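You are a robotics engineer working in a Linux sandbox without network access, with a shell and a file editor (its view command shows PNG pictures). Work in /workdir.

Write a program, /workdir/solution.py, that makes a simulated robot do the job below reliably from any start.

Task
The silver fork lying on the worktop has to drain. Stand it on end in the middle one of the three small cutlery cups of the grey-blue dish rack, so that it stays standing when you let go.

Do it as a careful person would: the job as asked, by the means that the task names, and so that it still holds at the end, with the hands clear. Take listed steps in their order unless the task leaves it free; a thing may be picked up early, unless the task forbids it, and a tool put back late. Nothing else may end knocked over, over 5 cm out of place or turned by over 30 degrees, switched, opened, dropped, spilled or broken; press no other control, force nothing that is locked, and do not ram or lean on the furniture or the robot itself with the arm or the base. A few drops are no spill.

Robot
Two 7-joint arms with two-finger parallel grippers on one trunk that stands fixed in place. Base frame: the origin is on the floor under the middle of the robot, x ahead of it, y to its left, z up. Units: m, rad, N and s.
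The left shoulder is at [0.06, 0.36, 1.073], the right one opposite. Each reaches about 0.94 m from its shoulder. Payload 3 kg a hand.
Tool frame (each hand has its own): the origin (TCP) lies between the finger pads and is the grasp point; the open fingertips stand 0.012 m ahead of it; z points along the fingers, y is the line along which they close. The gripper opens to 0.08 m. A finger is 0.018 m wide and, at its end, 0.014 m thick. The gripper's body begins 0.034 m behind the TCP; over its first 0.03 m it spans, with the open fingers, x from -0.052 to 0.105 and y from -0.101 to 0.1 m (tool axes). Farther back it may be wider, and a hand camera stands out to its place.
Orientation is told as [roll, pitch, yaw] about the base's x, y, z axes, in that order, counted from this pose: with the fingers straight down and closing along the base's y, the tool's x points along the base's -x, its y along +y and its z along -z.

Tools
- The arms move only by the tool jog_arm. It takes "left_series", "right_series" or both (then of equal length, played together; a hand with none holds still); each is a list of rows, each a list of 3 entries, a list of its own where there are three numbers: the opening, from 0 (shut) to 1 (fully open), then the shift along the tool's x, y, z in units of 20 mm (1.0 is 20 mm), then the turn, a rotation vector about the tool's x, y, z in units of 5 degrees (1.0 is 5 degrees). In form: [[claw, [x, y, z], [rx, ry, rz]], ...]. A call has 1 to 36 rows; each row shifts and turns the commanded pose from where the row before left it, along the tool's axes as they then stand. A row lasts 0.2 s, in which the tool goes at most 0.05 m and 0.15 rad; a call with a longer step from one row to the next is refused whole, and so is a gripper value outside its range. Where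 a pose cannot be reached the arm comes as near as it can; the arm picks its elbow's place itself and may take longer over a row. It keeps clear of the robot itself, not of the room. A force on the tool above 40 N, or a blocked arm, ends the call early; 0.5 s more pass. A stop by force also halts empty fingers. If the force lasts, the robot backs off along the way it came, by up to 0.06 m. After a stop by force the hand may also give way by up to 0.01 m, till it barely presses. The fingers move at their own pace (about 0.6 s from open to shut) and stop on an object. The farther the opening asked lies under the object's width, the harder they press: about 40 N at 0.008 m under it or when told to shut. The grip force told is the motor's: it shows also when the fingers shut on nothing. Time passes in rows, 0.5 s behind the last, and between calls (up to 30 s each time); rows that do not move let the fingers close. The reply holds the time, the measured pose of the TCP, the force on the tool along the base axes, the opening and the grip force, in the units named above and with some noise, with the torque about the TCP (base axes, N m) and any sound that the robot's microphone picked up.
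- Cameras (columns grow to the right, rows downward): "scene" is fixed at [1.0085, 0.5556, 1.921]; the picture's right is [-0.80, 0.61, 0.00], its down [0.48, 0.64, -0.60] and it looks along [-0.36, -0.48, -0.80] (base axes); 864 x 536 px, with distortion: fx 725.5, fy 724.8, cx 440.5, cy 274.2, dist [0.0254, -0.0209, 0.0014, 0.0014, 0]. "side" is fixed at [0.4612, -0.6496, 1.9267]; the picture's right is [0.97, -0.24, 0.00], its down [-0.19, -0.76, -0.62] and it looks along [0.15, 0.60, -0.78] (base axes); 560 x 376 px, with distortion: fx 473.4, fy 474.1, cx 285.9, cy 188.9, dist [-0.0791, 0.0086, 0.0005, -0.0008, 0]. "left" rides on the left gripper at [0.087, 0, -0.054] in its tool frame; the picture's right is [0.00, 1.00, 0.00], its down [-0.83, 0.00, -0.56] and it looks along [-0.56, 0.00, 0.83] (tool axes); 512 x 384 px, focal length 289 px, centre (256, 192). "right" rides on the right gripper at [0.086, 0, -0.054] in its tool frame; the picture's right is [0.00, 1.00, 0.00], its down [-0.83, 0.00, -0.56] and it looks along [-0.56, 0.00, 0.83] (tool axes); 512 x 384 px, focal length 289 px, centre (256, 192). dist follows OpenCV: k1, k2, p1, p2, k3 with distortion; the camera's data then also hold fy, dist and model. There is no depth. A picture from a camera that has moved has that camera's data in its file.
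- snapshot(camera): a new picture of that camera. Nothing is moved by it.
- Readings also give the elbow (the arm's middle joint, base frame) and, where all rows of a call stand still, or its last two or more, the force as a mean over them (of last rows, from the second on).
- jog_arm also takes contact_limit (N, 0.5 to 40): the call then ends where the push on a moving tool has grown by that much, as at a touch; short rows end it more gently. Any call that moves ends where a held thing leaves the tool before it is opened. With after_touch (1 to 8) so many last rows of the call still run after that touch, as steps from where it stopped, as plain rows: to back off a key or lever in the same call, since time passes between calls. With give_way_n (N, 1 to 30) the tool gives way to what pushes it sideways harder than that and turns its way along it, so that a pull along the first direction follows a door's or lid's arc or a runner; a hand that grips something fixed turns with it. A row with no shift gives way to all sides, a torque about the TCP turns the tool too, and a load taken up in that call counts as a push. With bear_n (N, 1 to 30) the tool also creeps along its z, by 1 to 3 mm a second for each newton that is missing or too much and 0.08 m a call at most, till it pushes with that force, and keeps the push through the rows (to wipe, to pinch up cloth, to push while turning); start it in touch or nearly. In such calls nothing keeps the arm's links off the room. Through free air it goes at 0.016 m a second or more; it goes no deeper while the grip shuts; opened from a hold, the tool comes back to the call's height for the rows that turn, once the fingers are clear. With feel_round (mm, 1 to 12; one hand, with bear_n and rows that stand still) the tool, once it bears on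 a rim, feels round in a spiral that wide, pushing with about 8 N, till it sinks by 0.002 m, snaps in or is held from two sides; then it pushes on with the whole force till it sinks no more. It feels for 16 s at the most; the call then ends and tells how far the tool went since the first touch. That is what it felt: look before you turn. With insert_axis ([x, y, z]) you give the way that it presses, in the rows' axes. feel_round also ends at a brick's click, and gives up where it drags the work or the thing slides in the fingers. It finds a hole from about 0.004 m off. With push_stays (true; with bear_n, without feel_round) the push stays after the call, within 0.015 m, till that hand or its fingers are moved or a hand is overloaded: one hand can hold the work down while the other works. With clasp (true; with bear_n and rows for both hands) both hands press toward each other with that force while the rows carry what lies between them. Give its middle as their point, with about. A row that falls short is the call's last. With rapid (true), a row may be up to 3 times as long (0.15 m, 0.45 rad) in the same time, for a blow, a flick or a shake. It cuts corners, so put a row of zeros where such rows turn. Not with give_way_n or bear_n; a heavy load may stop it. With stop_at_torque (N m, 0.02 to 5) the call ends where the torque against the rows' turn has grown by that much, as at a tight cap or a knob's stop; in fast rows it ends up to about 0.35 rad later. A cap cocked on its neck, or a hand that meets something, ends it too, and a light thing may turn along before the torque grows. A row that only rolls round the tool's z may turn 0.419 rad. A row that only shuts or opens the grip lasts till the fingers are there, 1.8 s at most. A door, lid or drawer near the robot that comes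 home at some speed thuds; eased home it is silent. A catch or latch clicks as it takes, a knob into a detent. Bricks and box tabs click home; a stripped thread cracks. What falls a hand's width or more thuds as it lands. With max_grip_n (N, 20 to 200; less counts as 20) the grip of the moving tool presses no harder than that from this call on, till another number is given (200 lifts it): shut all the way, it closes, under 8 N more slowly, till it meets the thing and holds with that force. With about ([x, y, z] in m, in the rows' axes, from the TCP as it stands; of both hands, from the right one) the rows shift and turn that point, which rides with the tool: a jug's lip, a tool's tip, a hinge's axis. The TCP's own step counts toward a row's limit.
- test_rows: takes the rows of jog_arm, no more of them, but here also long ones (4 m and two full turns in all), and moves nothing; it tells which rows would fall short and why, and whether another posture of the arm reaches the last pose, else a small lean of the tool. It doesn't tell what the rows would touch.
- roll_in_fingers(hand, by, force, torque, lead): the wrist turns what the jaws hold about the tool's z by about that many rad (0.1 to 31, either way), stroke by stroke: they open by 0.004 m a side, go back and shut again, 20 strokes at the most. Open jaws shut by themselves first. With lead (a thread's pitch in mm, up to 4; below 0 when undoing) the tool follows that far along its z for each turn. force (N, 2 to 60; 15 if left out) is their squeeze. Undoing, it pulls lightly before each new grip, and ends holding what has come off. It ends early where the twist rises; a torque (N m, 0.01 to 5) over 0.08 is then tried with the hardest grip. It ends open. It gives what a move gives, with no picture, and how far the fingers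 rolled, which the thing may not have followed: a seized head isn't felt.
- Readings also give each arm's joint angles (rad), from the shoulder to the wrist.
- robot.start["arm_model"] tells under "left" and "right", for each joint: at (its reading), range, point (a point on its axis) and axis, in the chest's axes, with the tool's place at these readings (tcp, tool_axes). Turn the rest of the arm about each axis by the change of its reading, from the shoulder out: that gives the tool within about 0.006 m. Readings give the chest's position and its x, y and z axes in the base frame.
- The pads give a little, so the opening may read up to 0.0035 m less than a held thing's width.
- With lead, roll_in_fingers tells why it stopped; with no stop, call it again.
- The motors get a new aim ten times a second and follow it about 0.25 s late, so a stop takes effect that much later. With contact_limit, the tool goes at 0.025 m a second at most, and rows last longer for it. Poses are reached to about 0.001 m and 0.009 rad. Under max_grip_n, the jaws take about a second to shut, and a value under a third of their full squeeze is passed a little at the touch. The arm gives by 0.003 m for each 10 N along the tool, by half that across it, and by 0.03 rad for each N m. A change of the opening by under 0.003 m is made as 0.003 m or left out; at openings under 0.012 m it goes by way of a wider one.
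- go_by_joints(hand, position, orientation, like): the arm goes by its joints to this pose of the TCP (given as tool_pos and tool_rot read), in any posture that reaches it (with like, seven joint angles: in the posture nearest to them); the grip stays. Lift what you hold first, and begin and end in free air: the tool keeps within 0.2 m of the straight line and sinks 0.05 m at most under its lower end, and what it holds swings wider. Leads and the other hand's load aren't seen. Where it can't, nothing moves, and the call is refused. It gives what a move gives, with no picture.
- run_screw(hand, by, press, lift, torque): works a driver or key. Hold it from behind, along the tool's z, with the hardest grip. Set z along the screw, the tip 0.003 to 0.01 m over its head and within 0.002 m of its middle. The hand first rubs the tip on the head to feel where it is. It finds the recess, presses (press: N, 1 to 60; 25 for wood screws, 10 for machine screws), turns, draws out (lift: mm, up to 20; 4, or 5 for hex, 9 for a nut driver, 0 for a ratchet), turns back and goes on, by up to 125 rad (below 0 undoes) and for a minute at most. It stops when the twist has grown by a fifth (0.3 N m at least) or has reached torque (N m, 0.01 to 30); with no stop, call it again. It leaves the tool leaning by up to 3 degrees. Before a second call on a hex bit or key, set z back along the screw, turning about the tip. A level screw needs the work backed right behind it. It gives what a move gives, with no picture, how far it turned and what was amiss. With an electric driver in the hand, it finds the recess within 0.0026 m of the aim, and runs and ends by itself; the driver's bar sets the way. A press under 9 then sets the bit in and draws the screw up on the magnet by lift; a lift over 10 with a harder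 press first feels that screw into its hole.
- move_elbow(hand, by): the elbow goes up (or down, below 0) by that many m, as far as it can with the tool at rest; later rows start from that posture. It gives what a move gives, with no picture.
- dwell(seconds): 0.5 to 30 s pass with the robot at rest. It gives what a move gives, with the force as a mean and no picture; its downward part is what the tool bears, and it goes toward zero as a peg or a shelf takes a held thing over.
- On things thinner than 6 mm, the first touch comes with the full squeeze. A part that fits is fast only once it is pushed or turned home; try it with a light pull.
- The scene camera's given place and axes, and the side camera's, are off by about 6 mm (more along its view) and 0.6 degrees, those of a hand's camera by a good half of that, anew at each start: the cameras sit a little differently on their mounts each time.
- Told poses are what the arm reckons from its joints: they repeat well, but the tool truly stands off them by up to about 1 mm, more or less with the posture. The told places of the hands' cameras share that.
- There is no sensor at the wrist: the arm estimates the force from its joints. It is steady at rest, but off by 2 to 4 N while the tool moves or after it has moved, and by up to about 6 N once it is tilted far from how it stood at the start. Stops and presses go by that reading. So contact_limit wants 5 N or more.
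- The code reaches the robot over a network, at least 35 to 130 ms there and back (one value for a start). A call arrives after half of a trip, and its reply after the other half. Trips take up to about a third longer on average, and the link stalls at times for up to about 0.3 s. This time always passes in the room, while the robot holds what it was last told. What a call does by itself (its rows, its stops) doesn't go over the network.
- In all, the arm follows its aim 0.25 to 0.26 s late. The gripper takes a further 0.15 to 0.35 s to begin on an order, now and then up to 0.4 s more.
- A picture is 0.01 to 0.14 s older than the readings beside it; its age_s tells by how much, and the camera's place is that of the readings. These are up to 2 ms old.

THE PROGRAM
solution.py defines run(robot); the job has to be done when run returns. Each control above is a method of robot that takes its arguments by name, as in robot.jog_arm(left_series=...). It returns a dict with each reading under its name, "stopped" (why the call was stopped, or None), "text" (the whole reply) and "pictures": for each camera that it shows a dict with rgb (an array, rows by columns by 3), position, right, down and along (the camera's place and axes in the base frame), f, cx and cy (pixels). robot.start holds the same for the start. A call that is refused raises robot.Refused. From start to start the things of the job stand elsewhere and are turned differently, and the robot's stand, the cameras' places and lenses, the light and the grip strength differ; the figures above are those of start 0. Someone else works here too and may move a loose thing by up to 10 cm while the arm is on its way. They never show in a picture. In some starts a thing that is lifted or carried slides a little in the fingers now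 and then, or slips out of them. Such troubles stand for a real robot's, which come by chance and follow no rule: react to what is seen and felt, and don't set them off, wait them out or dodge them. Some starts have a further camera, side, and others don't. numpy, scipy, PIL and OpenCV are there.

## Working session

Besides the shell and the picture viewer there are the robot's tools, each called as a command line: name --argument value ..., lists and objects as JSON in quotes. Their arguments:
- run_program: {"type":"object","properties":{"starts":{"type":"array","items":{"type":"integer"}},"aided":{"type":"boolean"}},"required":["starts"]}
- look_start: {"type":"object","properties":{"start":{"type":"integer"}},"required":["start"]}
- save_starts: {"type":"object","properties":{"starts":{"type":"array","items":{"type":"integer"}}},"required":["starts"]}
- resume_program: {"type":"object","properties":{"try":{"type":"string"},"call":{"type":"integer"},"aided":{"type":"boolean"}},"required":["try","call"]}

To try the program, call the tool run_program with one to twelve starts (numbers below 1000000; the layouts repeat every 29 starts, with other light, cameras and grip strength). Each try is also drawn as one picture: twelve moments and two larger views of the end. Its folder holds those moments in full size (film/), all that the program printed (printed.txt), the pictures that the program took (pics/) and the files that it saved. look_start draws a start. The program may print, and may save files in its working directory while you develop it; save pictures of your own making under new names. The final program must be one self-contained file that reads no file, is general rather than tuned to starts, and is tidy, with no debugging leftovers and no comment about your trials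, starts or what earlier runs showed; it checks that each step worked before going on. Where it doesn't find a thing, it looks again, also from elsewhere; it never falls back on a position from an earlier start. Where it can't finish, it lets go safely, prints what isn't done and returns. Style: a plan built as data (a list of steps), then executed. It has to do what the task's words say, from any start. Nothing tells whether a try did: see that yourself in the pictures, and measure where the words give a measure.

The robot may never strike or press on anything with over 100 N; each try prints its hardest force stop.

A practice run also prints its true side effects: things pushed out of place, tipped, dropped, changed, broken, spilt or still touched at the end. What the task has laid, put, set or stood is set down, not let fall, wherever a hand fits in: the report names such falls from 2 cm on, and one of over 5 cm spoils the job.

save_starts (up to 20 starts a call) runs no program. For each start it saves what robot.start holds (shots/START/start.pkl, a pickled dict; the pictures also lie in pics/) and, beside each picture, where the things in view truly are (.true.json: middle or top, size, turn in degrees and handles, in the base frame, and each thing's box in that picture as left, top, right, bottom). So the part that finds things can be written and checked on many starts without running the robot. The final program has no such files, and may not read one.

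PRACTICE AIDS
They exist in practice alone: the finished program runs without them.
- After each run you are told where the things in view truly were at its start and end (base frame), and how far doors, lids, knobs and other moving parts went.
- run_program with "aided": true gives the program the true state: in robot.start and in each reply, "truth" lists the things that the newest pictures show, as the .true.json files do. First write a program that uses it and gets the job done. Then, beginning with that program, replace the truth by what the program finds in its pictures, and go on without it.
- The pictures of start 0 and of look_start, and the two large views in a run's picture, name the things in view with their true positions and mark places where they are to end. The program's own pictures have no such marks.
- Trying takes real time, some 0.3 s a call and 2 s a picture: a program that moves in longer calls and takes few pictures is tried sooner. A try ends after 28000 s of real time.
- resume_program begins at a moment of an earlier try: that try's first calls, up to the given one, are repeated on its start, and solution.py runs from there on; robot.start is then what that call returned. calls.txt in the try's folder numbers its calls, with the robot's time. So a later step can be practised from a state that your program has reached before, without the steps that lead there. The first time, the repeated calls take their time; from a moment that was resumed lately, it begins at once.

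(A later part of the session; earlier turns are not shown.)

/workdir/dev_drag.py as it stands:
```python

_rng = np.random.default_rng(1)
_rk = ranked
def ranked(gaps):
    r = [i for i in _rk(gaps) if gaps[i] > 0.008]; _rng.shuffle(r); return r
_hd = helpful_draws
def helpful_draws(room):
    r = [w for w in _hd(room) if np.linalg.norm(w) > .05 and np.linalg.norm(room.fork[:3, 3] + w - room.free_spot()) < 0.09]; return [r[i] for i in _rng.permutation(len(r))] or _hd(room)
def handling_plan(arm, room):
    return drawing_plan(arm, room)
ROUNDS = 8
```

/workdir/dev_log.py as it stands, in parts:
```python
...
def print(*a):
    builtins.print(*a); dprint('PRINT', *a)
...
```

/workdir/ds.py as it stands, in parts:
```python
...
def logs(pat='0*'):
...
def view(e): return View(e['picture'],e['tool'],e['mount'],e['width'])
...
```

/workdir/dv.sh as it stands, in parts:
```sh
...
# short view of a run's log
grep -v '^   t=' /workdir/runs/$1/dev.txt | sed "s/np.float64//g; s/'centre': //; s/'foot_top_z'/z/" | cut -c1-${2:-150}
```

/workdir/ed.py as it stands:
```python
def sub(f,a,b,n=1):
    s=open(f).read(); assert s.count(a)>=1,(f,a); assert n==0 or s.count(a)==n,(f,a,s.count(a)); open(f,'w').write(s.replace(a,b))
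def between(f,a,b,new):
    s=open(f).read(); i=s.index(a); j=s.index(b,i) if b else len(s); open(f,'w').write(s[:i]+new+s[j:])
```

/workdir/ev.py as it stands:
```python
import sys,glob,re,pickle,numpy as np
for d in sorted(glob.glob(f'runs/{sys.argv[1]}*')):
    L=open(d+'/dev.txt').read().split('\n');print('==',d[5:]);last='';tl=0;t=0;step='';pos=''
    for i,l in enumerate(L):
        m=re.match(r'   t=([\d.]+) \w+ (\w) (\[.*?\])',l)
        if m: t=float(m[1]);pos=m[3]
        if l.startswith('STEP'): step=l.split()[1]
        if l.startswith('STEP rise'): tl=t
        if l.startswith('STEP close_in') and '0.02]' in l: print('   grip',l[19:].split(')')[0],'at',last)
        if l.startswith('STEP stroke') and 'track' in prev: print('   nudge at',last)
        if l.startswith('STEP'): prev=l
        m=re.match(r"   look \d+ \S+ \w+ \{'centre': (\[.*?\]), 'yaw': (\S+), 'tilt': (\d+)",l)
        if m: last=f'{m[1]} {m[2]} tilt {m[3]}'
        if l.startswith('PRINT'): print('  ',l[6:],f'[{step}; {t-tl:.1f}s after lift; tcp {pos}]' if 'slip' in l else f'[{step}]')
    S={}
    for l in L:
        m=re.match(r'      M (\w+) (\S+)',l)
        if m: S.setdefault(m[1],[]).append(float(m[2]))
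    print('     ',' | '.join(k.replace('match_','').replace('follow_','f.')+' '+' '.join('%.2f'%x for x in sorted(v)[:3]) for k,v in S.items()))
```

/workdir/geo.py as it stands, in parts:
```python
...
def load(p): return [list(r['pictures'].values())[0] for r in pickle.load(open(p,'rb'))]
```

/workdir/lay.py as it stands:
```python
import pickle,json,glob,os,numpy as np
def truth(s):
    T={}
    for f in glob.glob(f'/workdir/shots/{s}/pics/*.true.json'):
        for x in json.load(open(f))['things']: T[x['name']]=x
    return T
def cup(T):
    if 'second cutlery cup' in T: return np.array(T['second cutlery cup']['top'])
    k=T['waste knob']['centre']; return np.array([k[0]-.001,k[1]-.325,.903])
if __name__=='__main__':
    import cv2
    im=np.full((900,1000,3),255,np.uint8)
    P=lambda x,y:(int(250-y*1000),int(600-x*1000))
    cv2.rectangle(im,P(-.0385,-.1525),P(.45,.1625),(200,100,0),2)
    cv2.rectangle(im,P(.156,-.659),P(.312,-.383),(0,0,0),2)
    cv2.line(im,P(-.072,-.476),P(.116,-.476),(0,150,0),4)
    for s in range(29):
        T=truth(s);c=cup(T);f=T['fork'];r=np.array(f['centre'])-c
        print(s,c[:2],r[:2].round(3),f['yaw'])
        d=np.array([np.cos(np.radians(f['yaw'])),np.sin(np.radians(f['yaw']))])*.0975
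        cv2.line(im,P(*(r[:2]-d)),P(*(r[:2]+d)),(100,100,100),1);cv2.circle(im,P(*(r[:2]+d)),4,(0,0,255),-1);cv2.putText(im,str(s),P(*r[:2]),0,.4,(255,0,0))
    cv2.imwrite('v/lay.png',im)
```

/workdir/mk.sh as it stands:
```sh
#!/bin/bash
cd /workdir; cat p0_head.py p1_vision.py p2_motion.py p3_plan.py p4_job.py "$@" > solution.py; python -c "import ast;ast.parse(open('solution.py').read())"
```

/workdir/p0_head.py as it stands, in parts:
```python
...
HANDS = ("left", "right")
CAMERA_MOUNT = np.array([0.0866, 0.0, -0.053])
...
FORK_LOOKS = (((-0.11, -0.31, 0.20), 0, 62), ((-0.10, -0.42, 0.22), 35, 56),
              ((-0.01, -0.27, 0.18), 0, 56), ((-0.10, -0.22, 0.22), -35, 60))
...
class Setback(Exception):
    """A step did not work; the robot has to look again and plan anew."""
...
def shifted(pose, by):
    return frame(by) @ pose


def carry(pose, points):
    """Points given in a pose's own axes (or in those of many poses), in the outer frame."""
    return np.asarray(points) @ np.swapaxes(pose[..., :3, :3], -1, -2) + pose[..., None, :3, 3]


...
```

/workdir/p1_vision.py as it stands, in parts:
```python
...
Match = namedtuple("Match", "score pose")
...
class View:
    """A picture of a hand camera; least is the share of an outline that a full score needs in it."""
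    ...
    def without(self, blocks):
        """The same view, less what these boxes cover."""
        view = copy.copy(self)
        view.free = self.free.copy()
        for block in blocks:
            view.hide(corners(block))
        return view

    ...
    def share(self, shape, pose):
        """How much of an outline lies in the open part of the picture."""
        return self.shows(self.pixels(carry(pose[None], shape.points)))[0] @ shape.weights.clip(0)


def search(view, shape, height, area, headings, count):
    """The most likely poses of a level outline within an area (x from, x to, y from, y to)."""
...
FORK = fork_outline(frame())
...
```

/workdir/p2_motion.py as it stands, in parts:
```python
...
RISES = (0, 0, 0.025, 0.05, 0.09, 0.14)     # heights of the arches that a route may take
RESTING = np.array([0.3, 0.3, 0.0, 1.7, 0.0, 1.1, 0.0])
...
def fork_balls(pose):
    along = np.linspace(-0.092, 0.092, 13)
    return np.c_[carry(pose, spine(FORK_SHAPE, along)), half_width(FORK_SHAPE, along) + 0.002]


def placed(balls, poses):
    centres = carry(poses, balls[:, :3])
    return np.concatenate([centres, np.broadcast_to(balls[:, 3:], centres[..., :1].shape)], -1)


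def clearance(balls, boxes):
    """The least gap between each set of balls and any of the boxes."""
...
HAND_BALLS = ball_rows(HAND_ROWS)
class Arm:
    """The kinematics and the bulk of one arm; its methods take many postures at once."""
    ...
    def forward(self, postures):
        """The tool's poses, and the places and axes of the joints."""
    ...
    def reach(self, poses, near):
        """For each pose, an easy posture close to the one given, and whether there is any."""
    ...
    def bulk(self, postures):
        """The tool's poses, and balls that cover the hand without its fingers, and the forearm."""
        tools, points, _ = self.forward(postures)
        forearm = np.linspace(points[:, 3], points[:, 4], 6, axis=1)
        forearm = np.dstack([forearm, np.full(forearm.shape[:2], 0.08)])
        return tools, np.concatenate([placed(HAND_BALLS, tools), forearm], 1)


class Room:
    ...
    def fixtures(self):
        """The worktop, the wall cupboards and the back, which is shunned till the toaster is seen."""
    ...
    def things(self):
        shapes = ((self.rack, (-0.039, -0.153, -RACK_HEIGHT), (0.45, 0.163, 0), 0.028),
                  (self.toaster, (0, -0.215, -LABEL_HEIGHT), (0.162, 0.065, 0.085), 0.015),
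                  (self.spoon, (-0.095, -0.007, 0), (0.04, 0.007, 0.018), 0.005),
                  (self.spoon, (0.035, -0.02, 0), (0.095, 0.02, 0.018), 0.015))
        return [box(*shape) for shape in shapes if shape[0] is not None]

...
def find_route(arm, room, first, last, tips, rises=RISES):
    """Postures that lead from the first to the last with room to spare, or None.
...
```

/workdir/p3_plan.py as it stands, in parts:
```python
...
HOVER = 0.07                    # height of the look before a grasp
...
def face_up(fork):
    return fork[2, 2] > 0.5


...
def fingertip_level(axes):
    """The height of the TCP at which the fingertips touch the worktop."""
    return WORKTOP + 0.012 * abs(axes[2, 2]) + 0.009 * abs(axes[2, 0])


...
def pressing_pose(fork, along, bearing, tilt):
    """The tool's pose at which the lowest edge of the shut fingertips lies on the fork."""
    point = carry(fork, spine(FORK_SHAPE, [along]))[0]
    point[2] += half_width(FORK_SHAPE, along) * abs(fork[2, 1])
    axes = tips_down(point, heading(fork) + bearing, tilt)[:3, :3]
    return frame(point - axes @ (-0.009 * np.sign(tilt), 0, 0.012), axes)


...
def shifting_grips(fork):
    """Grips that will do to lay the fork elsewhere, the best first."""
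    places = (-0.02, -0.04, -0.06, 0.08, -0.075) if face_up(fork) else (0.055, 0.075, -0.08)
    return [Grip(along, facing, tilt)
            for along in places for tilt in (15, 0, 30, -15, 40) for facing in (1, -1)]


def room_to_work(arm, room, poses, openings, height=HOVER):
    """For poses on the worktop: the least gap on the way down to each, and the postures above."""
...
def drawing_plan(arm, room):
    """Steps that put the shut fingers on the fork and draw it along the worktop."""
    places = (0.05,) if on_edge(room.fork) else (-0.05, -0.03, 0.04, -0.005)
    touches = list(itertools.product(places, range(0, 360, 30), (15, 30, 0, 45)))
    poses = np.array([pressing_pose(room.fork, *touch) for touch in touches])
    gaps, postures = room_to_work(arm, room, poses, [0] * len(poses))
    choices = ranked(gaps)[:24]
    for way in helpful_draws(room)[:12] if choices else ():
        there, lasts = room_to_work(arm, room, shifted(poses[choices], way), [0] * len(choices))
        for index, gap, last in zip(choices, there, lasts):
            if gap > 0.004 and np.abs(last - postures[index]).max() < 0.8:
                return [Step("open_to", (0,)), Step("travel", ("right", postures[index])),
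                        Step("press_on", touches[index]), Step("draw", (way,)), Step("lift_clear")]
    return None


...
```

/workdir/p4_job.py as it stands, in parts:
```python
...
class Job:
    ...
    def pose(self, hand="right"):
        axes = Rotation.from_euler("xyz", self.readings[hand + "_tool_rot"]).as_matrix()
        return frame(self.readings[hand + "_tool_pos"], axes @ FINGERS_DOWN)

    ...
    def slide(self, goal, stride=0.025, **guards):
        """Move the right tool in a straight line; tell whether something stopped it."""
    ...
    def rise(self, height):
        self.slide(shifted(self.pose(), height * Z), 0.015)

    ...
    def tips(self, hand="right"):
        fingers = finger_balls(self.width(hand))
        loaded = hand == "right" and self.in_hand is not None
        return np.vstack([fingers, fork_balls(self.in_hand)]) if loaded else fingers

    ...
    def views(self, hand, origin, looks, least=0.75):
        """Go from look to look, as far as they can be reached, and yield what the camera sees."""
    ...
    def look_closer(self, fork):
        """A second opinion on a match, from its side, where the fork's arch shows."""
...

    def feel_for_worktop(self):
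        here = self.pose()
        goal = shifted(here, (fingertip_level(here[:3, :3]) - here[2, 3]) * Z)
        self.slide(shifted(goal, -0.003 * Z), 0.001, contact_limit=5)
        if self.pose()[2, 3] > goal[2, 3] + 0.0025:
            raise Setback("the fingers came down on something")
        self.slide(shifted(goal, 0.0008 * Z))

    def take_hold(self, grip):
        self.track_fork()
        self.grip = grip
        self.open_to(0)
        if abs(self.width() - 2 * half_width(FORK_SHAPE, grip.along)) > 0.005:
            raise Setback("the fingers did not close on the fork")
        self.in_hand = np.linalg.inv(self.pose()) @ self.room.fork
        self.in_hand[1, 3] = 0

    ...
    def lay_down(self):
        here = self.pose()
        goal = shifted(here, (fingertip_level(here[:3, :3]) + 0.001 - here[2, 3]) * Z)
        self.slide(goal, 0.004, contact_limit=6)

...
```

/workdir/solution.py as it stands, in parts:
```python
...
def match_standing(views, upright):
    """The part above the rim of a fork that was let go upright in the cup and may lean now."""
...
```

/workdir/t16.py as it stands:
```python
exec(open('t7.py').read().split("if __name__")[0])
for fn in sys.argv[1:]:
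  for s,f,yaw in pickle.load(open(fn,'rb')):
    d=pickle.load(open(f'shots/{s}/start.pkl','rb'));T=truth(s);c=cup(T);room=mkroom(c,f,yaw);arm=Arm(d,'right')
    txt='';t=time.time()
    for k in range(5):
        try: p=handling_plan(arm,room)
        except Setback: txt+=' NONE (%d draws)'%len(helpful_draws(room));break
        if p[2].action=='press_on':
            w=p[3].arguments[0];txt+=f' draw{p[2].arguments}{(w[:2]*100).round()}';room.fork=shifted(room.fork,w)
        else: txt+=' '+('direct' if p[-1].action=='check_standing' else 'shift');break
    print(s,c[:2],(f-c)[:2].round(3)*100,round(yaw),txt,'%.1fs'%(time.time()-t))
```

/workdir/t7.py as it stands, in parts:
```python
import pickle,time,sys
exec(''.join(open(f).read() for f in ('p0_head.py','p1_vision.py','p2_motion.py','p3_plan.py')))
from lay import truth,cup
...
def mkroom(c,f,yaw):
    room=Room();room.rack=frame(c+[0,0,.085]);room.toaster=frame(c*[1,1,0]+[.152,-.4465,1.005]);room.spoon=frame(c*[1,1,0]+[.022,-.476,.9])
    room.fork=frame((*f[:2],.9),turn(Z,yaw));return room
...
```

```bash
cd /workdir && python ev.py 020 | cut -c1-175; sed "s/np.float64//g" runs/020_start110/dev.txt | awk '/STEP close_in/{p=1} p' | head -32 | cut -c1-250
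```

```text
== 020_start100
   grip (along=-0.03, facing=1, tilt=30 at [0.732, -0.185, 0.911] 12.0 tilt 0
   The fork stands in the middle cup. [check_standing]
      rack 0.81 | toaster 0.78 | fork 0.50 | spoon 0.53 | f.lying 0.76 0.80 0.81 | f.held 0.71 0.84 | f.rack 0.63 | standing 0.74
== 020_start101
   grip (along=-0.03, facing=1, tilt=25 at [0.588, -0.095, 0.911] -81.0 tilt 0
   Setback: the fork slipped out of the fingers. [rise; 1.3s after lift; tcp [0.5829, -0.0644, 0.9499]]
   grip (along=-0.02, facing=1, tilt=15 at [0.587, -0.092, 0.911] -80.0 tilt 0
   grip (along=-0.03, facing=1, tilt=30 at [0.669, -0.151, 0.911] -80.0 tilt 0
   The fork stands in the middle cup. [check_standing]
      rack 0.75 | toaster 0.90 | fork 0.61 0.66 0.66 | spoon 0.62 0.62 0.63 | f.lying 0.85 0.85 0.87 | f.rack 0.62 0.65 0.67 | f.held 0.88 0.92 0.92 | standing 0.75
== 020_start102
   grip (along=0.08, facing=-1, tilt=30 at [0.858, -0.116, 0.911] -171.0 tilt 0
   grip (along=-0.03, facing=1, tilt=25 at [0.667, -0.073, 0.911] -172.0 tilt 0
   Setback: the fork is no longer where it lay. [close_in]
   grip (along=-0.02, facing=1, tilt=15 at [0.664, -0.145, 0.911] -166.0 tilt 0
   grip (along=-0.03, facing=1, tilt=30 at [0.667, -0.104, 0.911] -126.0 tilt 0
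   The fork stands in the middle cup. [check_standing]
      rack 0.70 | toaster 0.90 | fork 0.36 0.40 0.48 | spoon 0.53 0.56 0.58 | f.lying 0.00 0.74 0.80 | f.held 0.78 0.90 0.91 | f.rack 0.55 0.58 0.58 | standing 0.74
== 020_start103
   grip (along=-0.02, facing=1, tilt=0 at [0.783, -0.085, 0.911] -108.0 tilt 0
   Setback: the fork is no longer where it lay. [close_in]
   grip (along=-0.02, facing=-1, tilt=15 at [0.732, -0.057, 0.911] -120.0 tilt 0
   grip (along=-0.03, facing=1, tilt=30 at [0.719, -0.071, 0.911] 100.0 tilt 0
   Setback: the fork slipped out of the fingers. [rise; 1.4s after lift; tcp [0.7227, -0.1017, 0.9482]]
   grip (along=-0.03, facing=1, tilt=30 at [0.719, -0.078, 0.911] 100.0 tilt 0
   The fork stands in the middle cup. [check_standing]
      rack 0.74 | toaster 0.89 | fork 0.60 0.64 0.64 | spoon 0.62 0.63 0.63 | f.lying 0.01 0.81 0.84 | f.rack 0.54 0.56 0.57 | f.held 0.81 0.85 0.93 | standing 0.76
== 020_start104
   grip (along=-0.03, facing=1, tilt=30 at [0.756, -0.093, 0.911] -10.0 tilt 0
   The fork stands in the middle cup. [check_standing]
      rack 0.72 | toaster 0.90 | fork 0.55 0.65 | spoon 0.56 | f.lying 0.79 0.84 0.86 | f.held 0.85 0.89 | f.rack 0.47 | standing 0.74
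== 020_start105
   grip (along=-0.03, facing=1, tilt=30 at [0.649, -0.126, 0.911] 129.0 tilt 0
   Setback: the fork is no longer where it lay. [close_in]
   grip (along=-0.03, facing=1, tilt=30 at [0.703, -0.182, 0.911] 130.0 tilt 0
   The fork stands in the middle cup. [check_standing]
      rack 0.81 | toaster 0.89 | fork 0.58 0.61 0.68 | spoon 0.58 0.61 | f.lying 0.16 0.85 0.87 | f.rack 0.65 0.70 | f.held 0.78 0.91 | standing 0.76
== 020_start106
   grip (along=-0.02, facing=1, tilt=0 at [0.739, -0.271, 0.911] -162.0 tilt 0
   grip (along=-0.03, facing=1, tilt=30 at [0.715, -0.202, 0.911] -122.0 tilt 0
   The fork stands in the middle cup. [check_standing]
      rack 0.81 | toaster 0.89 | fork 0.64 0.64 | spoon 0.61 0.63 | f.lying 0.83 0.86 0.87 | f.held 0.79 0.90 0.91 | f.rack 0.65 0.66 | standing 0.77
== 020_start107
   grip (along=-0.02, facing=-1, tilt=15 at [0.818, -0.119, 0.911] 153.0 tilt 0
   Setback: the fork is no longer where it lay. [close_in]
   grip (along=-0.02, facing=1, tilt=15 at [0.725, -0.095, 0.911] 155.0 tilt 0
   grip (along=-0.03, facing=1, tilt=30 at [0.719, -0.123, 0.911] 115.0 tilt 0
   The fork stands in the middle cup. [check_standing]
      rack 0.71 | toaster 0.90 | fork 0.54 0.58 0.59 | spoon 0.56 0.58 0.59 | f.lying 0.13 0.83 0.83 | f.rack 0.56 0.60 0.60 | f.held 0.84 0.92 0.92 | standing 0.66
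== 020_start108
   grip (along=-0.03, facing=1, tilt=30 at [0.654, -0.207, 0.911] -59.0 tilt 0
   Setback: the fork is no longer where it lay. [close_in]
   grip (along=-0.03, facing=1, tilt=30 at [0.725, -0.234, 0.911] -57.0 tilt 0
   Setback: the fork slipped out of the fingers. [carry_to_cup; 4.8s after lift; tcp [0.6927, -0.1621, 1.0037]]
   grip (along=-0.03, facing=1, tilt=25 at [0.705, -0.156, 0.911] -81.0 tilt 0
   The fork stands in the middle cup. [check_standing]
      rack 0.76 | toaster 0.87 | fork 0.55 0.63 0.64 | spoon 0.60 0.62 0.62 | f.lying 0.36 0.86 0.86 | f.rack 0.65 0.68 0.69 | f.held 0.77 0.93 0.93 | standing 0.67
== 020_start109
   grip (along=-0.03, facing=1, tilt=30 at [0.707, -0.166, 0.911] 76.0 tilt 0
   Setback: the fork slipped out of the fingers. [rise; 1.3s after lift; tcp [0.699, -0.1955, 0.951]]
   grip (along=-0.03, facing=1, tilt=30 at [0.706, -0.173, 0.911] 74.0 tilt 0
   The fork stands in the middle cup. [check_standing]
      rack 0.83 | toaster 0.87 | fork 0.62 0.62 | spoon 0.63 0.63 | f.lying 0.85 0.85 0.86 | f.rack 0.63 0.67 | f.held 0.82 0.91 | standing 0.78
== 020_start110
   grip (along=-0.02, facing=-1, tilt=15 at [0.658, -0.095, 0.911] -35.0 tilt 0
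   Setback: the fingers did not close on the fork. [take_hold]
   grip (along=-0.02, facing=-1, tilt=15 at [0.657, -0.095, 0.911] -34.0 tilt 0
   grip (along=-0.03, facing=1, tilt=30 at [0.717, -0.152, 0.911] -34.0 tilt 0
   The fork stands in the middle cup. [check_standing]
      rack 0.81 | toaster 0.91 | fork 0.59 0.60 0.61 | spoon 0.66 0.66 0.67 | f.lying 0.78 0.79 0.84 | f.rack 0.64 0.67 0.67 | f.held 0.85 0.85 0.92 | standing 0.78
== 020_start111
   grip (along=-0.02, facing=-1, tilt=15 at [0.726, -0.152, 0.911] 177.0 tilt 0
   grip (along=-0.03, facing=1, tilt=30 at [0.664, -0.123, 0.911] 176.0 tilt 0
   The fork stands in the middle cup. [check_standing]
      rack 0.78 | toaster 0.85 | fork 0.53 0.65 0.72 | spoon 0.59 0.60 | f.lying 0.76 0.82 0.83 | f.held 0.74 0.84 0.89 | f.rack 0.66 0.69 | standing 0.77
STEP close_in [Grip(along=-0.02, facing=-1, tilt=15), 0.02]
   look 3 t=-1.0 right {'centre': [0.658, -0.095, 0.911], 'yaw': -35.0, 'tilt': 0, 'foot_top_z': [0.9, 0.922]}
      M follow_lying 0.86 [0.6562, -0.0945, 0.9] -34.6  err -1.7 -0.6 0.4 share 0.94
   t=26.8 jog r [0.6391, -0.0826, 0.9341] [-0.002, 0.263, -0.604] q [0.3, 0.51, 0.1, 1.7, 0.19, 1.09, 0.9]  F [-0.2, -0.1, 1.3] w 0.0245  
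STEP close_in [Grip(along=-0.02, facing=-1, tilt=15), 0.006]
   look 4 t=-1.0 right {'centre': [0.658, -0.095, 0.911], 'yaw': -35.0, 'tilt': 0, 'foot_top_z': [0.9, 0.922]}
      M follow_lying 0.79 [0.6567, -0.0946, 0.9] -34.6  err -1.3 -0.4 0.4 share 0.49
   t=29.7 jog r [0.641, -0.0837, 0.9197] [0.007, 0.257, -0.6] q [0.3, 0.53, 0.1, 1.71, 0.2, 1.05, 0.89]  F [1.0, 0.7, 1.0] w 0.0245  
STEP feel_for_worktop []
   t=32.2 jog r [0.6413, -0.0838, 0.9135] [0.007, 0.253, -0.602] q [0.31, 0.54, 0.1, 1.71, 0.19, 1.04, 0.89]  F [3.0, -1.0, 4.3] w 0.0245  
   t=33.0 jog r [0.6411, -0.0838, 0.9135] [0.003, 0.26, -0.601] q [0.3, 0.54, 0.1, 1.7, 0.2, 1.05, 0.88]  F [3.4, -1.1, 3.0] w 0.0245  
STEP take_hold [Grip(along=-0.02, facing=-1, tilt=15)]
   look 5 t=-1.0 right {'centre': [0.658, -0.095, 0.911], 'yaw': -35.0, 'tilt': 0, 'foot_top_z': [0.9, 0.922]}
      M follow_lying 0.84 [0.6567, -0.094, 0.9] -34.1  err -1.6 0.1 0.9 share 0.36
   t=35.1 jog r [0.6397, -0.0839, 0.9132] [-0.002, 0.26, -0.6] q [0.31, 0.54, 0.1, 1.71, 0.19, 1.05, 0.89]  F [-0.6, 0.1, 2.8] w 0.015 stopped in row 1 (right hand): the force on the tool passed its limit at 40 N (the readings are from after the stop
PRINT Setback: the fingers did not close on the fork.
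STEP let_go []
   t=36.4 jog r [0.6399, -0.0843, 0.9132] [-0.002, 0.26, -0.6] q [0.3, 0.54, 0.1, 1.71, 0.19, 1.05, 0.89]  F [0.1, -0.5, 0.8] w 0.0248  
STEP lift_clear []
   t=38.0 jog r [0.6397, -0.0845, 0.9855] [-0.002, 0.26, -0.602] q [0.3, 0.45, 0.1, 1.66, 0.19, 1.19, 0.91]  F [-0.1, -0.3, 1.2] w 0.0248  
STEP open_to [0.08]
   t=40.1 jog r [0.6398, -0.0845, 0.9855] [-0.002, 0.26, -0.602] q [0.3, 0.45, 0.1, 1.66, 0.19, 1.19, 0.91]  F [0.0, -0.1, 0.9] w 0.0796  
STEP find_rack []
   look 6 t=-1.0 left {'centre': [0.657, -0.095, 0.911], 'yaw': -34.0, 'tilt': 0, 'foot_top_z': [0.9, 0.922]}
      M follow_rack 0.67 [0.6979, 0.1807, 0.988] -0.0  moved 2.6 mm 0.2 deg
STEP find_toaster []
STEP find_cutlery []
   t=42.3 go r [0.6669, -0.1309, 1.1266] [0.002, 0.103, 0.0] q [0.32, 0.36, 0.03, 1.42, 0.03, 1.46, 0.35] dq 0.01 F [-0.2, 0.8, 0.8] w 0.0796  
   look 7 t=-1.0 right {'centre': [0.657, -0.095, 0.911], 'yaw': -34.0, 'tilt': 0, 'foot_top_z': [0.9, 0.922]}
      M match_fork 0.60 [0.6548, -0.0956, 0.9] -34.0  err -1.5 -1.8 0.0
      M match_spoon 0.66 [0.7208, -0.2993, 0.9] -0.1  
STEP open_to [(0.0248)]
```

```bash
cd /workdir && cat > fw.py <<'EOF'
import glob,re,sys,numpy as np
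for d in sorted(glob.glob(f'runs/{sys.argv[1]}*/dev.txt')):
    L=open(d).read().split('\n')
    for i,l in enumerate(L):
        if l.startswith('STEP feel'):
            o=[]
            g=next(x for x in L[i:] if x.startswith(('STEP take_hold','PRINT')));m=re.search(r'tilt=(-?\d+)',g)
            if not m: print(d,g);continue
            t=np.radians(abs(int(m[1])));lv=.9+.012*np.cos(t)+.009*np.sin(t)
            for x in L[i-1:i+9]:
                m=re.match(r'   t=\S+ jog r (\[.*?\]).*F (\[.*?\]) w (\S+)',x)
                if m: o.append('%5.1f F%5.1f %s'%((eval(m[1])[2]-lv)*1e3,eval(m[2])[2],'S' if 'stopped' in x else ' '))
            print(d[5:-8],'%2.0f'%np.degrees(t),' | '.join(o[:4]))
EOF
python fw.py 020
```

```text
020_start100 30   6.1 F  1.5   |   0.1 F  0.7 S |   0.2 F  0.5   |   0.2 F  0.5  
020_start101 25   5.9 F  0.6   |   0.5 F  1.2 S |   0.5 F  1.0   |   0.6 F -0.5  
020_start101 15   5.6 F  0.1   |   0.6 F  0.9 S |   0.7 F -0.9   |   0.6 F -0.6  
020_start101 30   5.4 F  0.1   |   0.3 F  0.0 S |   0.3 F -1.2   |   0.3 F -1.6  
020_start102 30   5.3 F -0.1   |   0.4 F  1.0 S |   0.4 F  1.1   |   0.4 F  1.0  
020_start102 15   6.7 F  2.6   |   0.3 F  2.8 S |   0.5 F  2.4   |   0.6 F  3.2  
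020_start102 30   5.4 F  0.4   |   0.3 F  2.4 S |   0.3 F  1.9   |   0.3 F  1.7  
020_start103 15   5.5 F  3.3   |  -0.1 F  7.5   |  -0.1 F  5.7   |  -0.1 F  6.1  
020_start103 30   5.1 F  2.5   |   0.1 F  6.5   |   0.1 F  6.1   |   0.3 F  5.5  
020_start103 30   5.7 F  2.3   |   0.0 F  6.8   |   0.0 F  6.8   |   0.0 F  6.8  
020_start104 30   6.0 F  0.4   |   0.5 F  1.1 S |   0.5 F  0.8   |   0.5 F  0.8  
020_start105 30   5.2 F  1.1   |   0.5 F  1.0 S |   0.5 F  0.5   |   0.6 F  0.0  
020_start106  0   5.8 F  1.2   |   0.3 F  1.5 S |   0.3 F  1.5   |   0.4 F  1.2  
020_start106 30   6.2 F  0.1   |   0.2 F  2.5 S |   0.2 F  2.3   |   1.2 F  2.6  
020_start107 15   6.0 F -1.1   |   0.2 F -0.3 S |   0.4 F  0.3   |   0.5 F -1.6  
020_start107 30   5.0 F  0.0   |   0.3 F  1.2 S |   0.3 F  1.0   |   0.3 F  0.9  
020_start108 30   6.0 F -1.8   |   0.0 F -0.2 S |   1.2 F -0.4   |   1.1 F -0.2  
020_start108 25   6.1 F -1.0   |   0.3 F -0.5 S |   0.5 F -0.8   |   0.7 F -0.7  
020_start109 30   6.7 F  1.9   |  -0.1 F  1.8 S |   1.0 F  1.1   |   0.9 F  1.3  
020_start109 30   5.4 F  0.9   |  -0.2 F  1.4 S |   0.9 F  0.9   |   1.0 F  1.2  
020_start110 15   5.8 F  1.0   |  -0.4 F  4.3   |  -0.4 F  3.0   |  -0.7 F  2.8 S
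020_start110 15   5.7 F  1.8   |  -0.9 F  3.1 S |   0.7 F  2.4   |   0.7 F  2.3  
020_start110 30   6.6 F  2.3   |  -0.7 F  1.4 S |   0.0 F  1.0   |   0.1 F  1.1  
020_start111 15   6.2 F  1.0   |   0.1 F  0.7 S |   0.5 F  0.9   |   0.8 F  0.9  
020_start111 30   5.2 F -1.3   |   0.2 F -0.1 S |   0.1 F -1.2   |   0.1 F -1.1  
```

```bash
cd /workdir && python - <<'EOF'
from ed import *
between('p4_job.py','    def feel_for_worktop','    def take_hold','''    def feel_for_worktop(self):
        """Touch the worktop with the open fingers, and back off till they can shut freely."""
        here = self.pose()
        level = fingertip_level(here[:3, :3])
        probe = shifted(here, (level - 0.004 - here[2, 3]) * Z)
        stopped = self.slide(probe, 0.001, contact_limit=5)
        if self.pose()[2, 3] > level + 0.0025:
            raise Setback("the fingers came down on something")
        give = 0 if stopped else self.pose()[2, 3] - probe[2, 3]
        self.rise(give + 0.002)

''')
sub('p3_plan.py','(-0.02, -0.04, -0.06, 0.08, -0.075) if face_up(fork) else (0.055, 0.075, -0.08)','(-0.02, -0.035, -0.05, 0.08) if face_up(fork) else (0.055, 0.075, 0.04)')
sub('p4_job.py','fingertip_level(here[:3, :3]) + 0.001 - here','fingertip_level(here[:3, :3]) + 0.0015 - here')
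EOF
(python t12.py 3 200; python t16.py v/bad3.pkl) > o1.txt 2>&1 & (python t12.py 4 200;  python t16.py v/bad4.pkl) > o2.txt 2>&1; wait; cat o1.txt o2.txt | grep "{\|NONE\|draw.*draw"
```

```text
{'nudge': 17, 'shift': 69, 'direct': 114}
{'shift': 79, 'direct': 105, 'nudge': 15, 'none': 1}
15 [0.65 0.23] [ 26.2 -29.2] -165  NONE (37 draws) 1.2s
```

```bash
cd /workdir && cat > t22.py <<'EOF'
exec(open('t7.py').read().split("if __name__")[0])
s=15;d=pickle.load(open(f'shots/{s}/start.pkl','rb'));T=truth(s);c=cup(T);arm=Arm(d,'right')
for f,yaw in (((26.2,-29.2),-165),((28.2,-27.6),-160),((24.6,-33.6),-173)):
    room=mkroom(c,c+np.r_[f,0]/100,yaw);print(f)
    touches = list(itertools.product((-0.05, -0.03, 0.04, -0.005,0.07), range(0, 360, 30), (15, 30, 0, 45)))
    poses = np.array([pressing_pose(room.fork, *t) for t in touches])
    hg=clearance(placed(HAND_BALLS,poses),room.things())
    q,ok=arm.reach(poses,RESTING);qu,oku=arm.reach(shifted(poses,HOVER*Z),RESTING)
    _,b=arm.bulk(q);_,bu=arm.bulk(qu)
    gaps,_=room_to_work(arm,room,poses,[0]*len(poses))
    for i in np.argsort(-hg)[:40]:
        if ok[i] and hg[i]>0: print(touches[i],'hand %.0f'%(hg[i]*1e3),ok[i],oku[i],[round(float(clearance(bb[i],[x]))*1e3) for bb in (b,bu) for x in room.fixtures()],'%.0f'%(gaps[i]*1e3))
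EOF
python t22.py | head -50
```

```text
(26.2, -29.2)
(0.07, 120, 45) hand 26 True True [8, 235, 88, 78, 169, 88] 8
(28.2, -27.6)
(0.07, 120, 45) hand 18 True True [8, 232, 73, 78, 165, 73] 8
(24.6, -33.6)
(0.07, 150, 45) hand 4 True True [8, 256, 120, 78, 196, 120] 4
```

View /workdir/runs/020_start102/film.png

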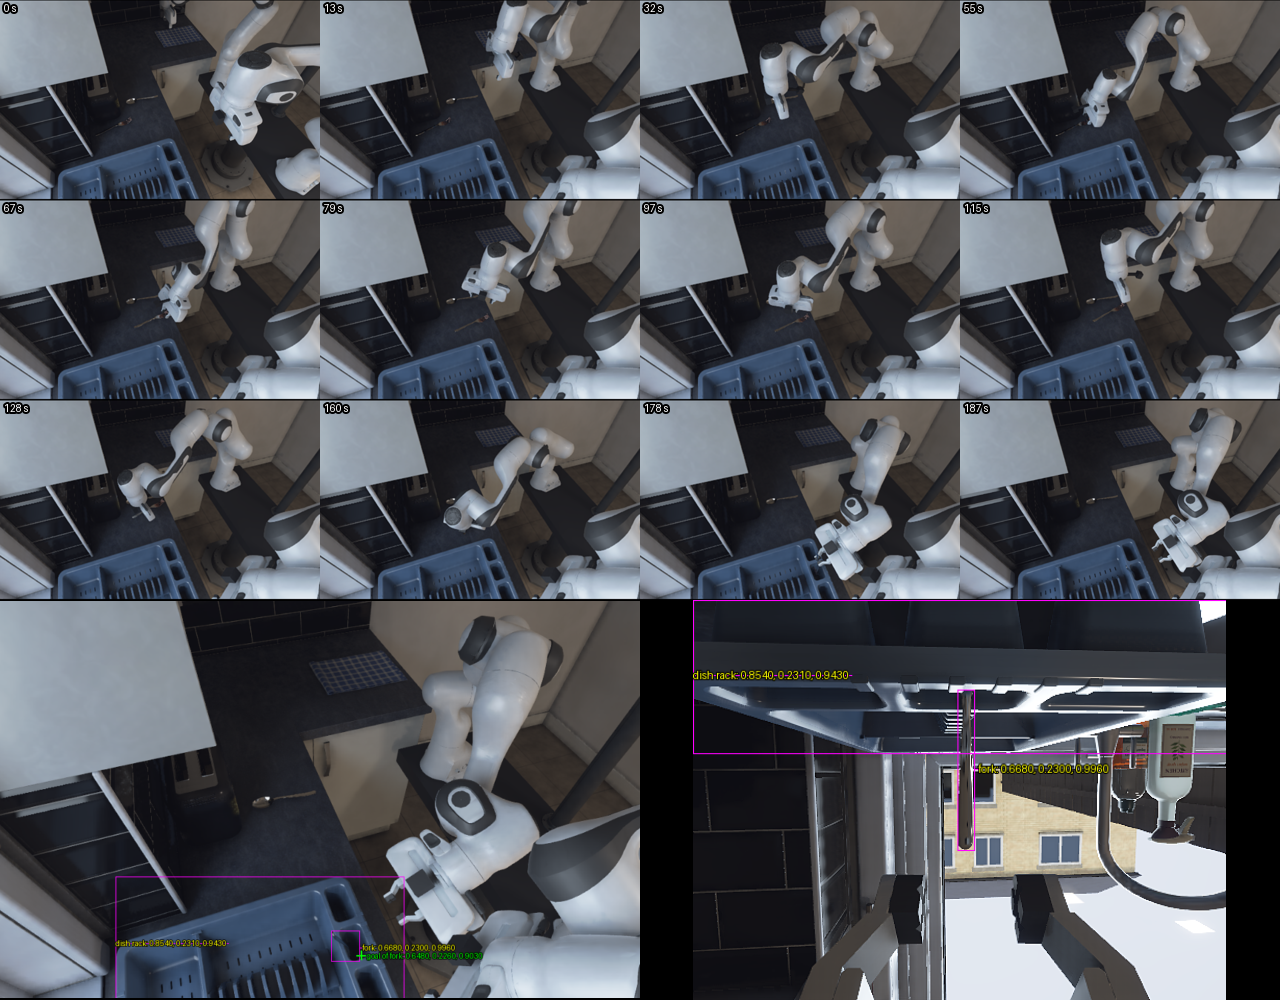

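```bash
cd /workdir && python - <<'EOF'
from ed import *
sub('p3_plan.py','(-0.05, -0.03, 0.04, -0.005)','(-0.05, -0.03, 0.04, -0.005, 0.07)')
EOF
cat > t23.py <<'EOF'
from ds import *
for n,L in logs('0[12]*'):
    for k,e in enumerate(L):
        if e['action']=='check_standing' and e['hand']=='right' and k+1<len(L):
            a=next(x for x in L[k::-1] if x['action']=='aim_at_cup' and x['upright'] is not None);U=a['upright'];vs=[view(e),view(L[k+1])]
            print(n,'%.2f'%U[2,0],' '.join('%.2f'%match_standing(vs,shifted(U,dy*Y)).score for dy in (0,-.09,.09)))
EOF
python t23.py; sed 's/^ROUNDS = 8/ROUNDS = 6/' dev_drag.py > dev_drag2.py; ./mk.sh dev_log.py dev_drag2.py; sed -i 's/(-0.05, -0.03, 0.04, -0.005, 0.07)/(0.07,)/; s/range(0, 360, 30), (15, 30, 0, 45)/range(0, 360, 30), (30, 45)/' solution.py
```

```text
012_start0 -1.00 0.72 0.31 0.34
012_start27 -1.00 0.66 0.30 0.25
012_start7 -1.00 0.75 0.20 0.33
013_start1 -1.00 0.65 0.20 0.33
013_start10 -1.00 0.77 0.23 0.32
013_start12 -1.00 0.73 0.21 0.33
013_start14 -1.00 0.58 0.33 0.29
013_start15 -1.00 0.71 0.32 0.30
013_start17 -1.00 0.67 0.22 0.24
013_start19 -1.00 0.75 0.19 0.34
013_start24 -1.00 0.77 0.29 0.26
013_start3 -1.00 0.70 0.20 0.28
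013_start5 -1.00 0.64 0.20 0.31
013_start6 -1.00 0.78 0.31 0.36
015_start16 -1.00 0.74 0.21 0.27
017_start12 1.00 0.54 0.25 0.25
017_start7 1.00 0.48 0.21 0.22
020_start100 -1.00 0.74 0.23 0.31
020_start101 -1.00 0.75 0.33 0.29
020_start102 -1.00 0.74 0.32 0.33
020_start103 -1.00 0.76 0.34 0.34
020_start104 -1.00 0.74 0.31 0.29
020_start105 -1.00 0.76 0.23 0.38
020_start106 -1.00 0.77 0.21 0.39
020_start107 -1.00 0.66 0.37 0.30
020_start108 -1.00 0.67 0.32 0.24
020_start109 -1.00 0.78 0.34 0.35
020_start110 -1.00 0.78 0.31 0.30
020_start111 -1.00 0.77 0.26 0.36
```

run_program --starts '[12,19]' --aided true

```text
start 12: the program ran to its end; ended at 240 s after 103 calls; force stops 0; side effects: none; picture: runs/021_start12/film.png
truly, at the start (base frame, m): fork middle [0.744, -0.168, 0.911], turned 25.0 degrees; spoon middle [0.72, -0.3, 0.909], turned 0.0 degrees; waste knob middle [0.699, 0.501, 0.91], turned to 70.0 degrees (shut 0.0, open 70.0); dish rack middle [0.904, 0.181, 0.943], turned -90.0 degrees; toaster middle [0.932, -0.345, 0.993], turned -90.0 degrees
truly, at the end (base frame, m): fork middle [0.667, -0.145, 0.911], turned 33.0 degrees; spoon middle [0.72, -0.3, 0.909], turned 0.0 degrees; toaster middle [0.932, -0.345, 0.993], turned -90.0 degrees; dish rack middle [0.904, 0.181, 0.943], turned -90.0 degrees
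truly, parts that move: waste knob turns from 0 (shut) to 70 (open) degrees: 70 at the start, 70 to 70 on the way, 70 at the end
Not done: the fork does not stand in the middle cup.

start 19: the program ran to its end; ended at 219 s after 95 calls; force stops 0; side effects: none; picture: runs/021_start19/film.png
truly, at the start (base frame, m): fork middle [0.739, -0.271, 0.911], turned -162.0 degrees; second cutlery cup top [0.698, 0.126, 0.903], turned -90.0 degrees; tea towel middle [0.27, -0.908, 0.902], its own corners [[0.103, -0.794, 0.901], [0.105, -0.799, 0.902], [0.112, -0.798, 0.904], [0.116, -0.798, 0.906]], 26% lying open; waste knob middle [0.699, 0.451, 0.91], turned to 70.0 degrees (shut 0.0, open 70.0); dish rack middle [0.904, 0.132, 0.943], turned -90.0 degrees
truly, at the end (base frame, m): fork middle [0.788, -0.243, 0.911], turned -156.0 degrees; second cutlery cup top [0.698, 0.126, 0.903], turned -90.0 degrees; spoon middle [0.72, -0.35, 0.909], turned 0.0 degrees; toaster middle [0.932, -0.395, 0.993], turned -90.0 degrees; waste knob middle [0.699, 0.451, 0.91], turned to 70.0 degrees (shut 0.0, open 70.0); dish rack middle [0.904, 0.132, 0.943], turned -90.0 degrees
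truly, parts that move: waste knob turns from 0 (shut) to 70 (open) degrees: 70 at the start, 70 to 70 on the way, 70 at the end; right pan cupboard door turns from 0 (shut) to 88 (open) degrees: 0 at the start, 0 to 0 on the way, 0 at the end
Not done: the fork does not stand in the middle cup.
```

```bash
cd /workdir && python dr.py 021
```

```text
runs/021_start12/dev.txt
   [0.07, 0, 45] [[-0.01, 0.07, 0.0]] -> (array([-0.012,  0.067]), 1, '0') [1.0, -2.7, 6.3]  
   [0.07, 0, 45] [[-0.02, -0.11, 0.0]] -> (array([-0.02 , -0.106]), 0, '0') [2.0, 2.5, 5.8]  
   [0.07, 0, 45] [[0.06, 0.1, 0.0]] -> (array([0.053, 0.094]), 0, '0') [0.1, -2.7, 5.5]  
   [0.07, 30, 30] [[-0.07, 0.0, 0.0]] -> (array([-0.07,  0.  ]), 0, '0') [2.8, -1.1, 5.9]  
   [0.07, 30, 45] [[0.05, 0.04, 0.0]] -> (array([0.057, 0.036]), 7, '0') [-1.1, -4.0, 5.3]  
   [0.07, 30, 30] [[-0.08, -0.07, 0.0]] -> None [4.5, 0.4, 2.2]  
runs/021_start19/dev.txt
   [0.07, 30, 30] [[-0.02, 0.11, 0.0]] -> (array([-0.021,  0.107]), 1, '0') [-0.1, -2.5, 4.0]  
   [0.07, 270, 30] [[0.04, -0.06, 0.0]] -> (array([ 0.033, -0.057]), 2, '0') [-2.2, 0.5, 2.6]  
   [0.07, 150, 30] [[-0.05, 0.04, 0.0]] -> (array([-0.054,  0.044]), 1, '0') [2.5, -5.1, 4.3]  
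   [0.07, 180, 30] [[-0.01, -0.07, 0.0]] -> (array([-0.011, -0.068]), 0, '0') [-0.2, 0.5, 5.4]  
   [0.07, 150, 45] [[0.05, 0.04, 0.0]] -> (array([0.052, 0.041]), -1, '0') [-3.6, -5.0, 7.2]  
   [0.07, 90, 30] [[0.05, -0.04, 0.0]] -> None [-2.2, 1.3, 4.1]  
```

```bash
cd /workdir && cat > t24.py <<'EOF'
import pickle,sys
exec(''.join(open(f).read() for f in ('p0_head.py','p1_vision.py','p2_motion.py','p3_plan.py','p4_job.py')))
from lay import truth,cup
exec('def mkroom'+open('t7.py').read().split('def mkroom')[1].split("if __name__")[0])
rng=np.random.default_rng(int(sys.argv[1]));N=0;img=np.zeros((384,512,3),np.uint8)
def mkview(pose):
    A=np.array([[0,1,0],[-.83,0,-.56],[-.56,0,.83]])@pose[:3,:3].T
    return View(dict(rgb=img,right=A[0],down=A[1],along=A[2],f=289,cx=256,cy=192),pose,CAMERA_MOUNT,.08)
class J(Job):
    def __init__(s,d,room):
        s.arms={h:Arm(d,h) for h in HANDS};s.room=room;s.q=np.array(d['right_joint angles']);s.in_hand=None
    def posture(s,h='right'): return s.q
    def width(s,h='right'): return .08
    def travel(s,h,q,rises=RISES):
        if find_route(s.arms[h],s.room,s.q,q,s.tips(h),rises) is None: raise Setback('x')
        s.q=q
    def look(s,h,least=.75): return mkview(s.arms[h].forward(s.q[None])[0][0])
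    def seek_fork(s,view,area): return Match(view.without(s.room.things()).share(FORK,s.room.fork),s.room.fork)
C=[]
while N<int(sys.argv[2]):
    s=rng.integers(29);d=pickle.load(open(f'shots/{s}/start.pkl','rb'));T=truth(s);c=cup(T)
    a=rng.uniform(0,6.28);f=np.array(T['fork']['centre'])+rng.uniform(.03,.1)*np.array([np.cos(a),np.sin(a),0]);yaw=T['fork']['yaw']+rng.uniform(-25,25)
    room=mkroom(c,f,yaw)
    if clearance(fork_balls(room.fork),room.things())<.002 or f[0]-c[0]<-.085: continue
    N+=1;j=J(d,room);W=[];P=[]
    for v in j.views('right',room.rack,FORK_LOOKS):
        W.append(j.seek_fork(v,0).score);_,ac,up=carry(np.linalg.inv(room.fork),[v.eye])[0];P.append(abs(ac)>.2*up)
        if len(W)==1: q=j.q
    j.q=q;cl=j.look_closer(Match(-1,room.fork)).score;C.append((len(W),W[0],max(W),cl))
    if len(W)<4 or max(W)<.8 or cl<.7: print(s,c[:2],((f-c)[:2]*100).round(),round(yaw),np.round(W,2),np.array(P)*1,'close %.2f'%cl)
C=np.array(C);print(len(C),(C[:,1]<.6).mean(),(C[:,2]<.75).mean(),(C[:,3]<0).mean())
EOF
python t24.py 1 150 > o1.txt 2>&1 & python t24.py 2 150 > o2.txt 2>&1; wait; cat o1.txt o2.txt | tail -50
```

```text
22 [0.748 0.176] [ -7. -30.] 87 [1. 1. 1.] [0 0 0] close 1.00
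27 [0.648 0.176] [ 12. -34.] 48 [1. 1. 1. 1.] [1 1 1 1] close -1.00
6 [0.748 0.176] [  9. -25.] 1 [1. 1. 1.] [0 1 0] close -1.00
8 [0.698 0.226] [  4. -29.] -161 [1. 1. 1.] [0 1 1] close 1.00
24 [0.648 0.176] [ 12. -37.] 188 [1. 1. 1. 1.] [1 0 1 1] close -1.00
6 [0.748 0.176] [  8. -29.] -12 [1. 1. 1.] [1 1 0] close -1.00
150 0.0 0.0 0.14
20 [0.698 0.176] [ 15. -27.] 172 [1. 1. 1. 1.] [1 1 0 0] close -1.00
17 [0.748 0.226] [  3. -28.] -5 [1. 1. 1.] [0 1 0] close 1.00
6 [0.748 0.176] [  9. -21.] 0 [1. 1. 1.] [1 1 0] close -1.00
0 [0.748 0.176] [ -1. -28.] 115 [1. 1. 1.] [1 1 0] close 1.00
17 [0.748 0.226] [ -4. -28.] 5 [1. 1. 1.] [0 1 1] close 1.00
15 [0.648 0.226] [ 28. -28.] -149 [1.   1.   1.   0.62] [1 1 1 1] close -1.00
20 [0.698 0.176] [ 15. -25.] 156 [1. 1. 1. 1.] [1 1 1 1] close -1.00
6 [0.748 0.176] [ 20. -32.] -2 [1. 1. 1.] [0 1 1] close -1.00
6 [0.748 0.176] [  8. -23.] -2 [1. 1. 1.] [1 1 0] close -1.00
6 [0.748 0.176] [ 14. -26.] -17 [1. 1. 1.] [1 1 0] close -1.00
15 [0.648 0.226] [ 16. -28.] -185 [1. 1. 1. 1.] [0 1 0 0] close -1.00
8 [0.698 0.226] [ -5. -25.] -171 [0.86 1.   0.97] [0 1 0] close 1.00
8 [0.698 0.226] [  0. -17.] -181 [1.   1.   0.89] [1 1 0] close 1.00
6 [0.748 0.176] [ 17. -26.] -17 [1.   1.   0.98] [1 1 0] close -1.00
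15 [0.648 0.226] [ 19. -28.] -160 [1.   1.   1.   0.91] [1 0 1 1] close -1.00
15 [0.648 0.226] [ 14. -37.] -172 [1. 1. 1. 1.] [1 0 1 1] close -1.00
15 [0.648 0.226] [ 24. -30.] -178 [1.   1.   1.   0.86] [0 1 0 1] close -1.00
17 [0.748 0.226] [ -1. -38.] -21 [1. 1. 1.] [0 1 1] close 1.00
16 [0.698 0.226] [  3. -30.] -88 [1. 1. 1.] [1 1 1] close 1.00
20 [0.698 0.176] [ 15. -21.] 159 [1.   0.98 1.   1.  ] [1 1 1 1] close -1.00
17 [0.748 0.226] [  1. -22.] -15 [1. 1. 1.] [1 1 0] close 1.00
8 [0.698 0.226] [ -1. -19.] -168 [1.   1.   0.99] [1 1 0] close 1.00
16 [0.698 0.226] [  8. -34.] -130 [1. 1. 1.] [1 1 1] close 1.00
15 [0.648 0.226] [ 25. -34.] -176 [1. 1. 1. 1.] [0 0 1 1] close -1.00
7 [0.698 0.176] [ 13. -34.] 18 [1. 1. 1. 1.] [1 0 1 1] close -1.00
22 [0.748 0.176] [ -1. -37.] 97 [1. 1. 1.] [1 1 1] close 1.00
15 [0.648 0.226] [ 15. -35.] -179 [1. 1. 1. 1.] [0 1 1 1] close -1.00
22 [0.748 0.176] [ -1. -35.] 86 [1. 1. 1.] [1 1 1] close 1.00
6 [0.748 0.176] [ 15. -32.] -31 [1.   0.96 0.97] [1 1 0] close -1.00
17 [0.748 0.226] [  6. -25.] -11 [1. 1. 1.] [1 1 0] close -1.00
15 [0.648 0.226] [ 28. -36.] -180 [1.   0.73 1.   1.  ] [0 1 1 1] close -1.00
22 [0.748 0.176] [ -3. -26.] 92 [0.96 0.91 1.  ] [1 1 1] close 0.96
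27 [0.648 0.176] [ 13. -33.] 59 [1. 1. 1. 1.] [1 1 1 1] close -1.00
22 [0.748 0.176] [ -8. -35.] 100 [1. 1. 1.] [0 0 0] close 1.00
19 [0.698 0.126] [ 12. -34.] -149 [1. 1. 1. 1.] [1 0 1 1] close -1.00
20 [0.698 0.176] [ 13. -33.] 163 [1. 1. 1. 1.] [0 1 0 0] close -1.00
17 [0.748 0.226] [  6. -34.] -10 [1. 1. 1.] [0 1 1] close 1.00
11 [0.648 0.226] [ 11. -35.] -3 [1. 1. 1. 1.] [0 1 1 1] close -1.00
17 [0.748 0.226] [ -3. -27.] -10 [1. 1. 1.] [0 1 0] close 1.00
27 [0.648 0.176] [ 13. -35.] 66 [1. 1. 1. 1.] [1 1 1 1] close -1.00
17 [0.748 0.226] [  5. -32.] -22 [1. 1. 1.] [0 1 0] close 1.00
17 [0.748 0.226] [  3. -35.] -3 [1. 1. 1.] [0 1 1] close 1.00
150 0.0 0.0 0.16
```

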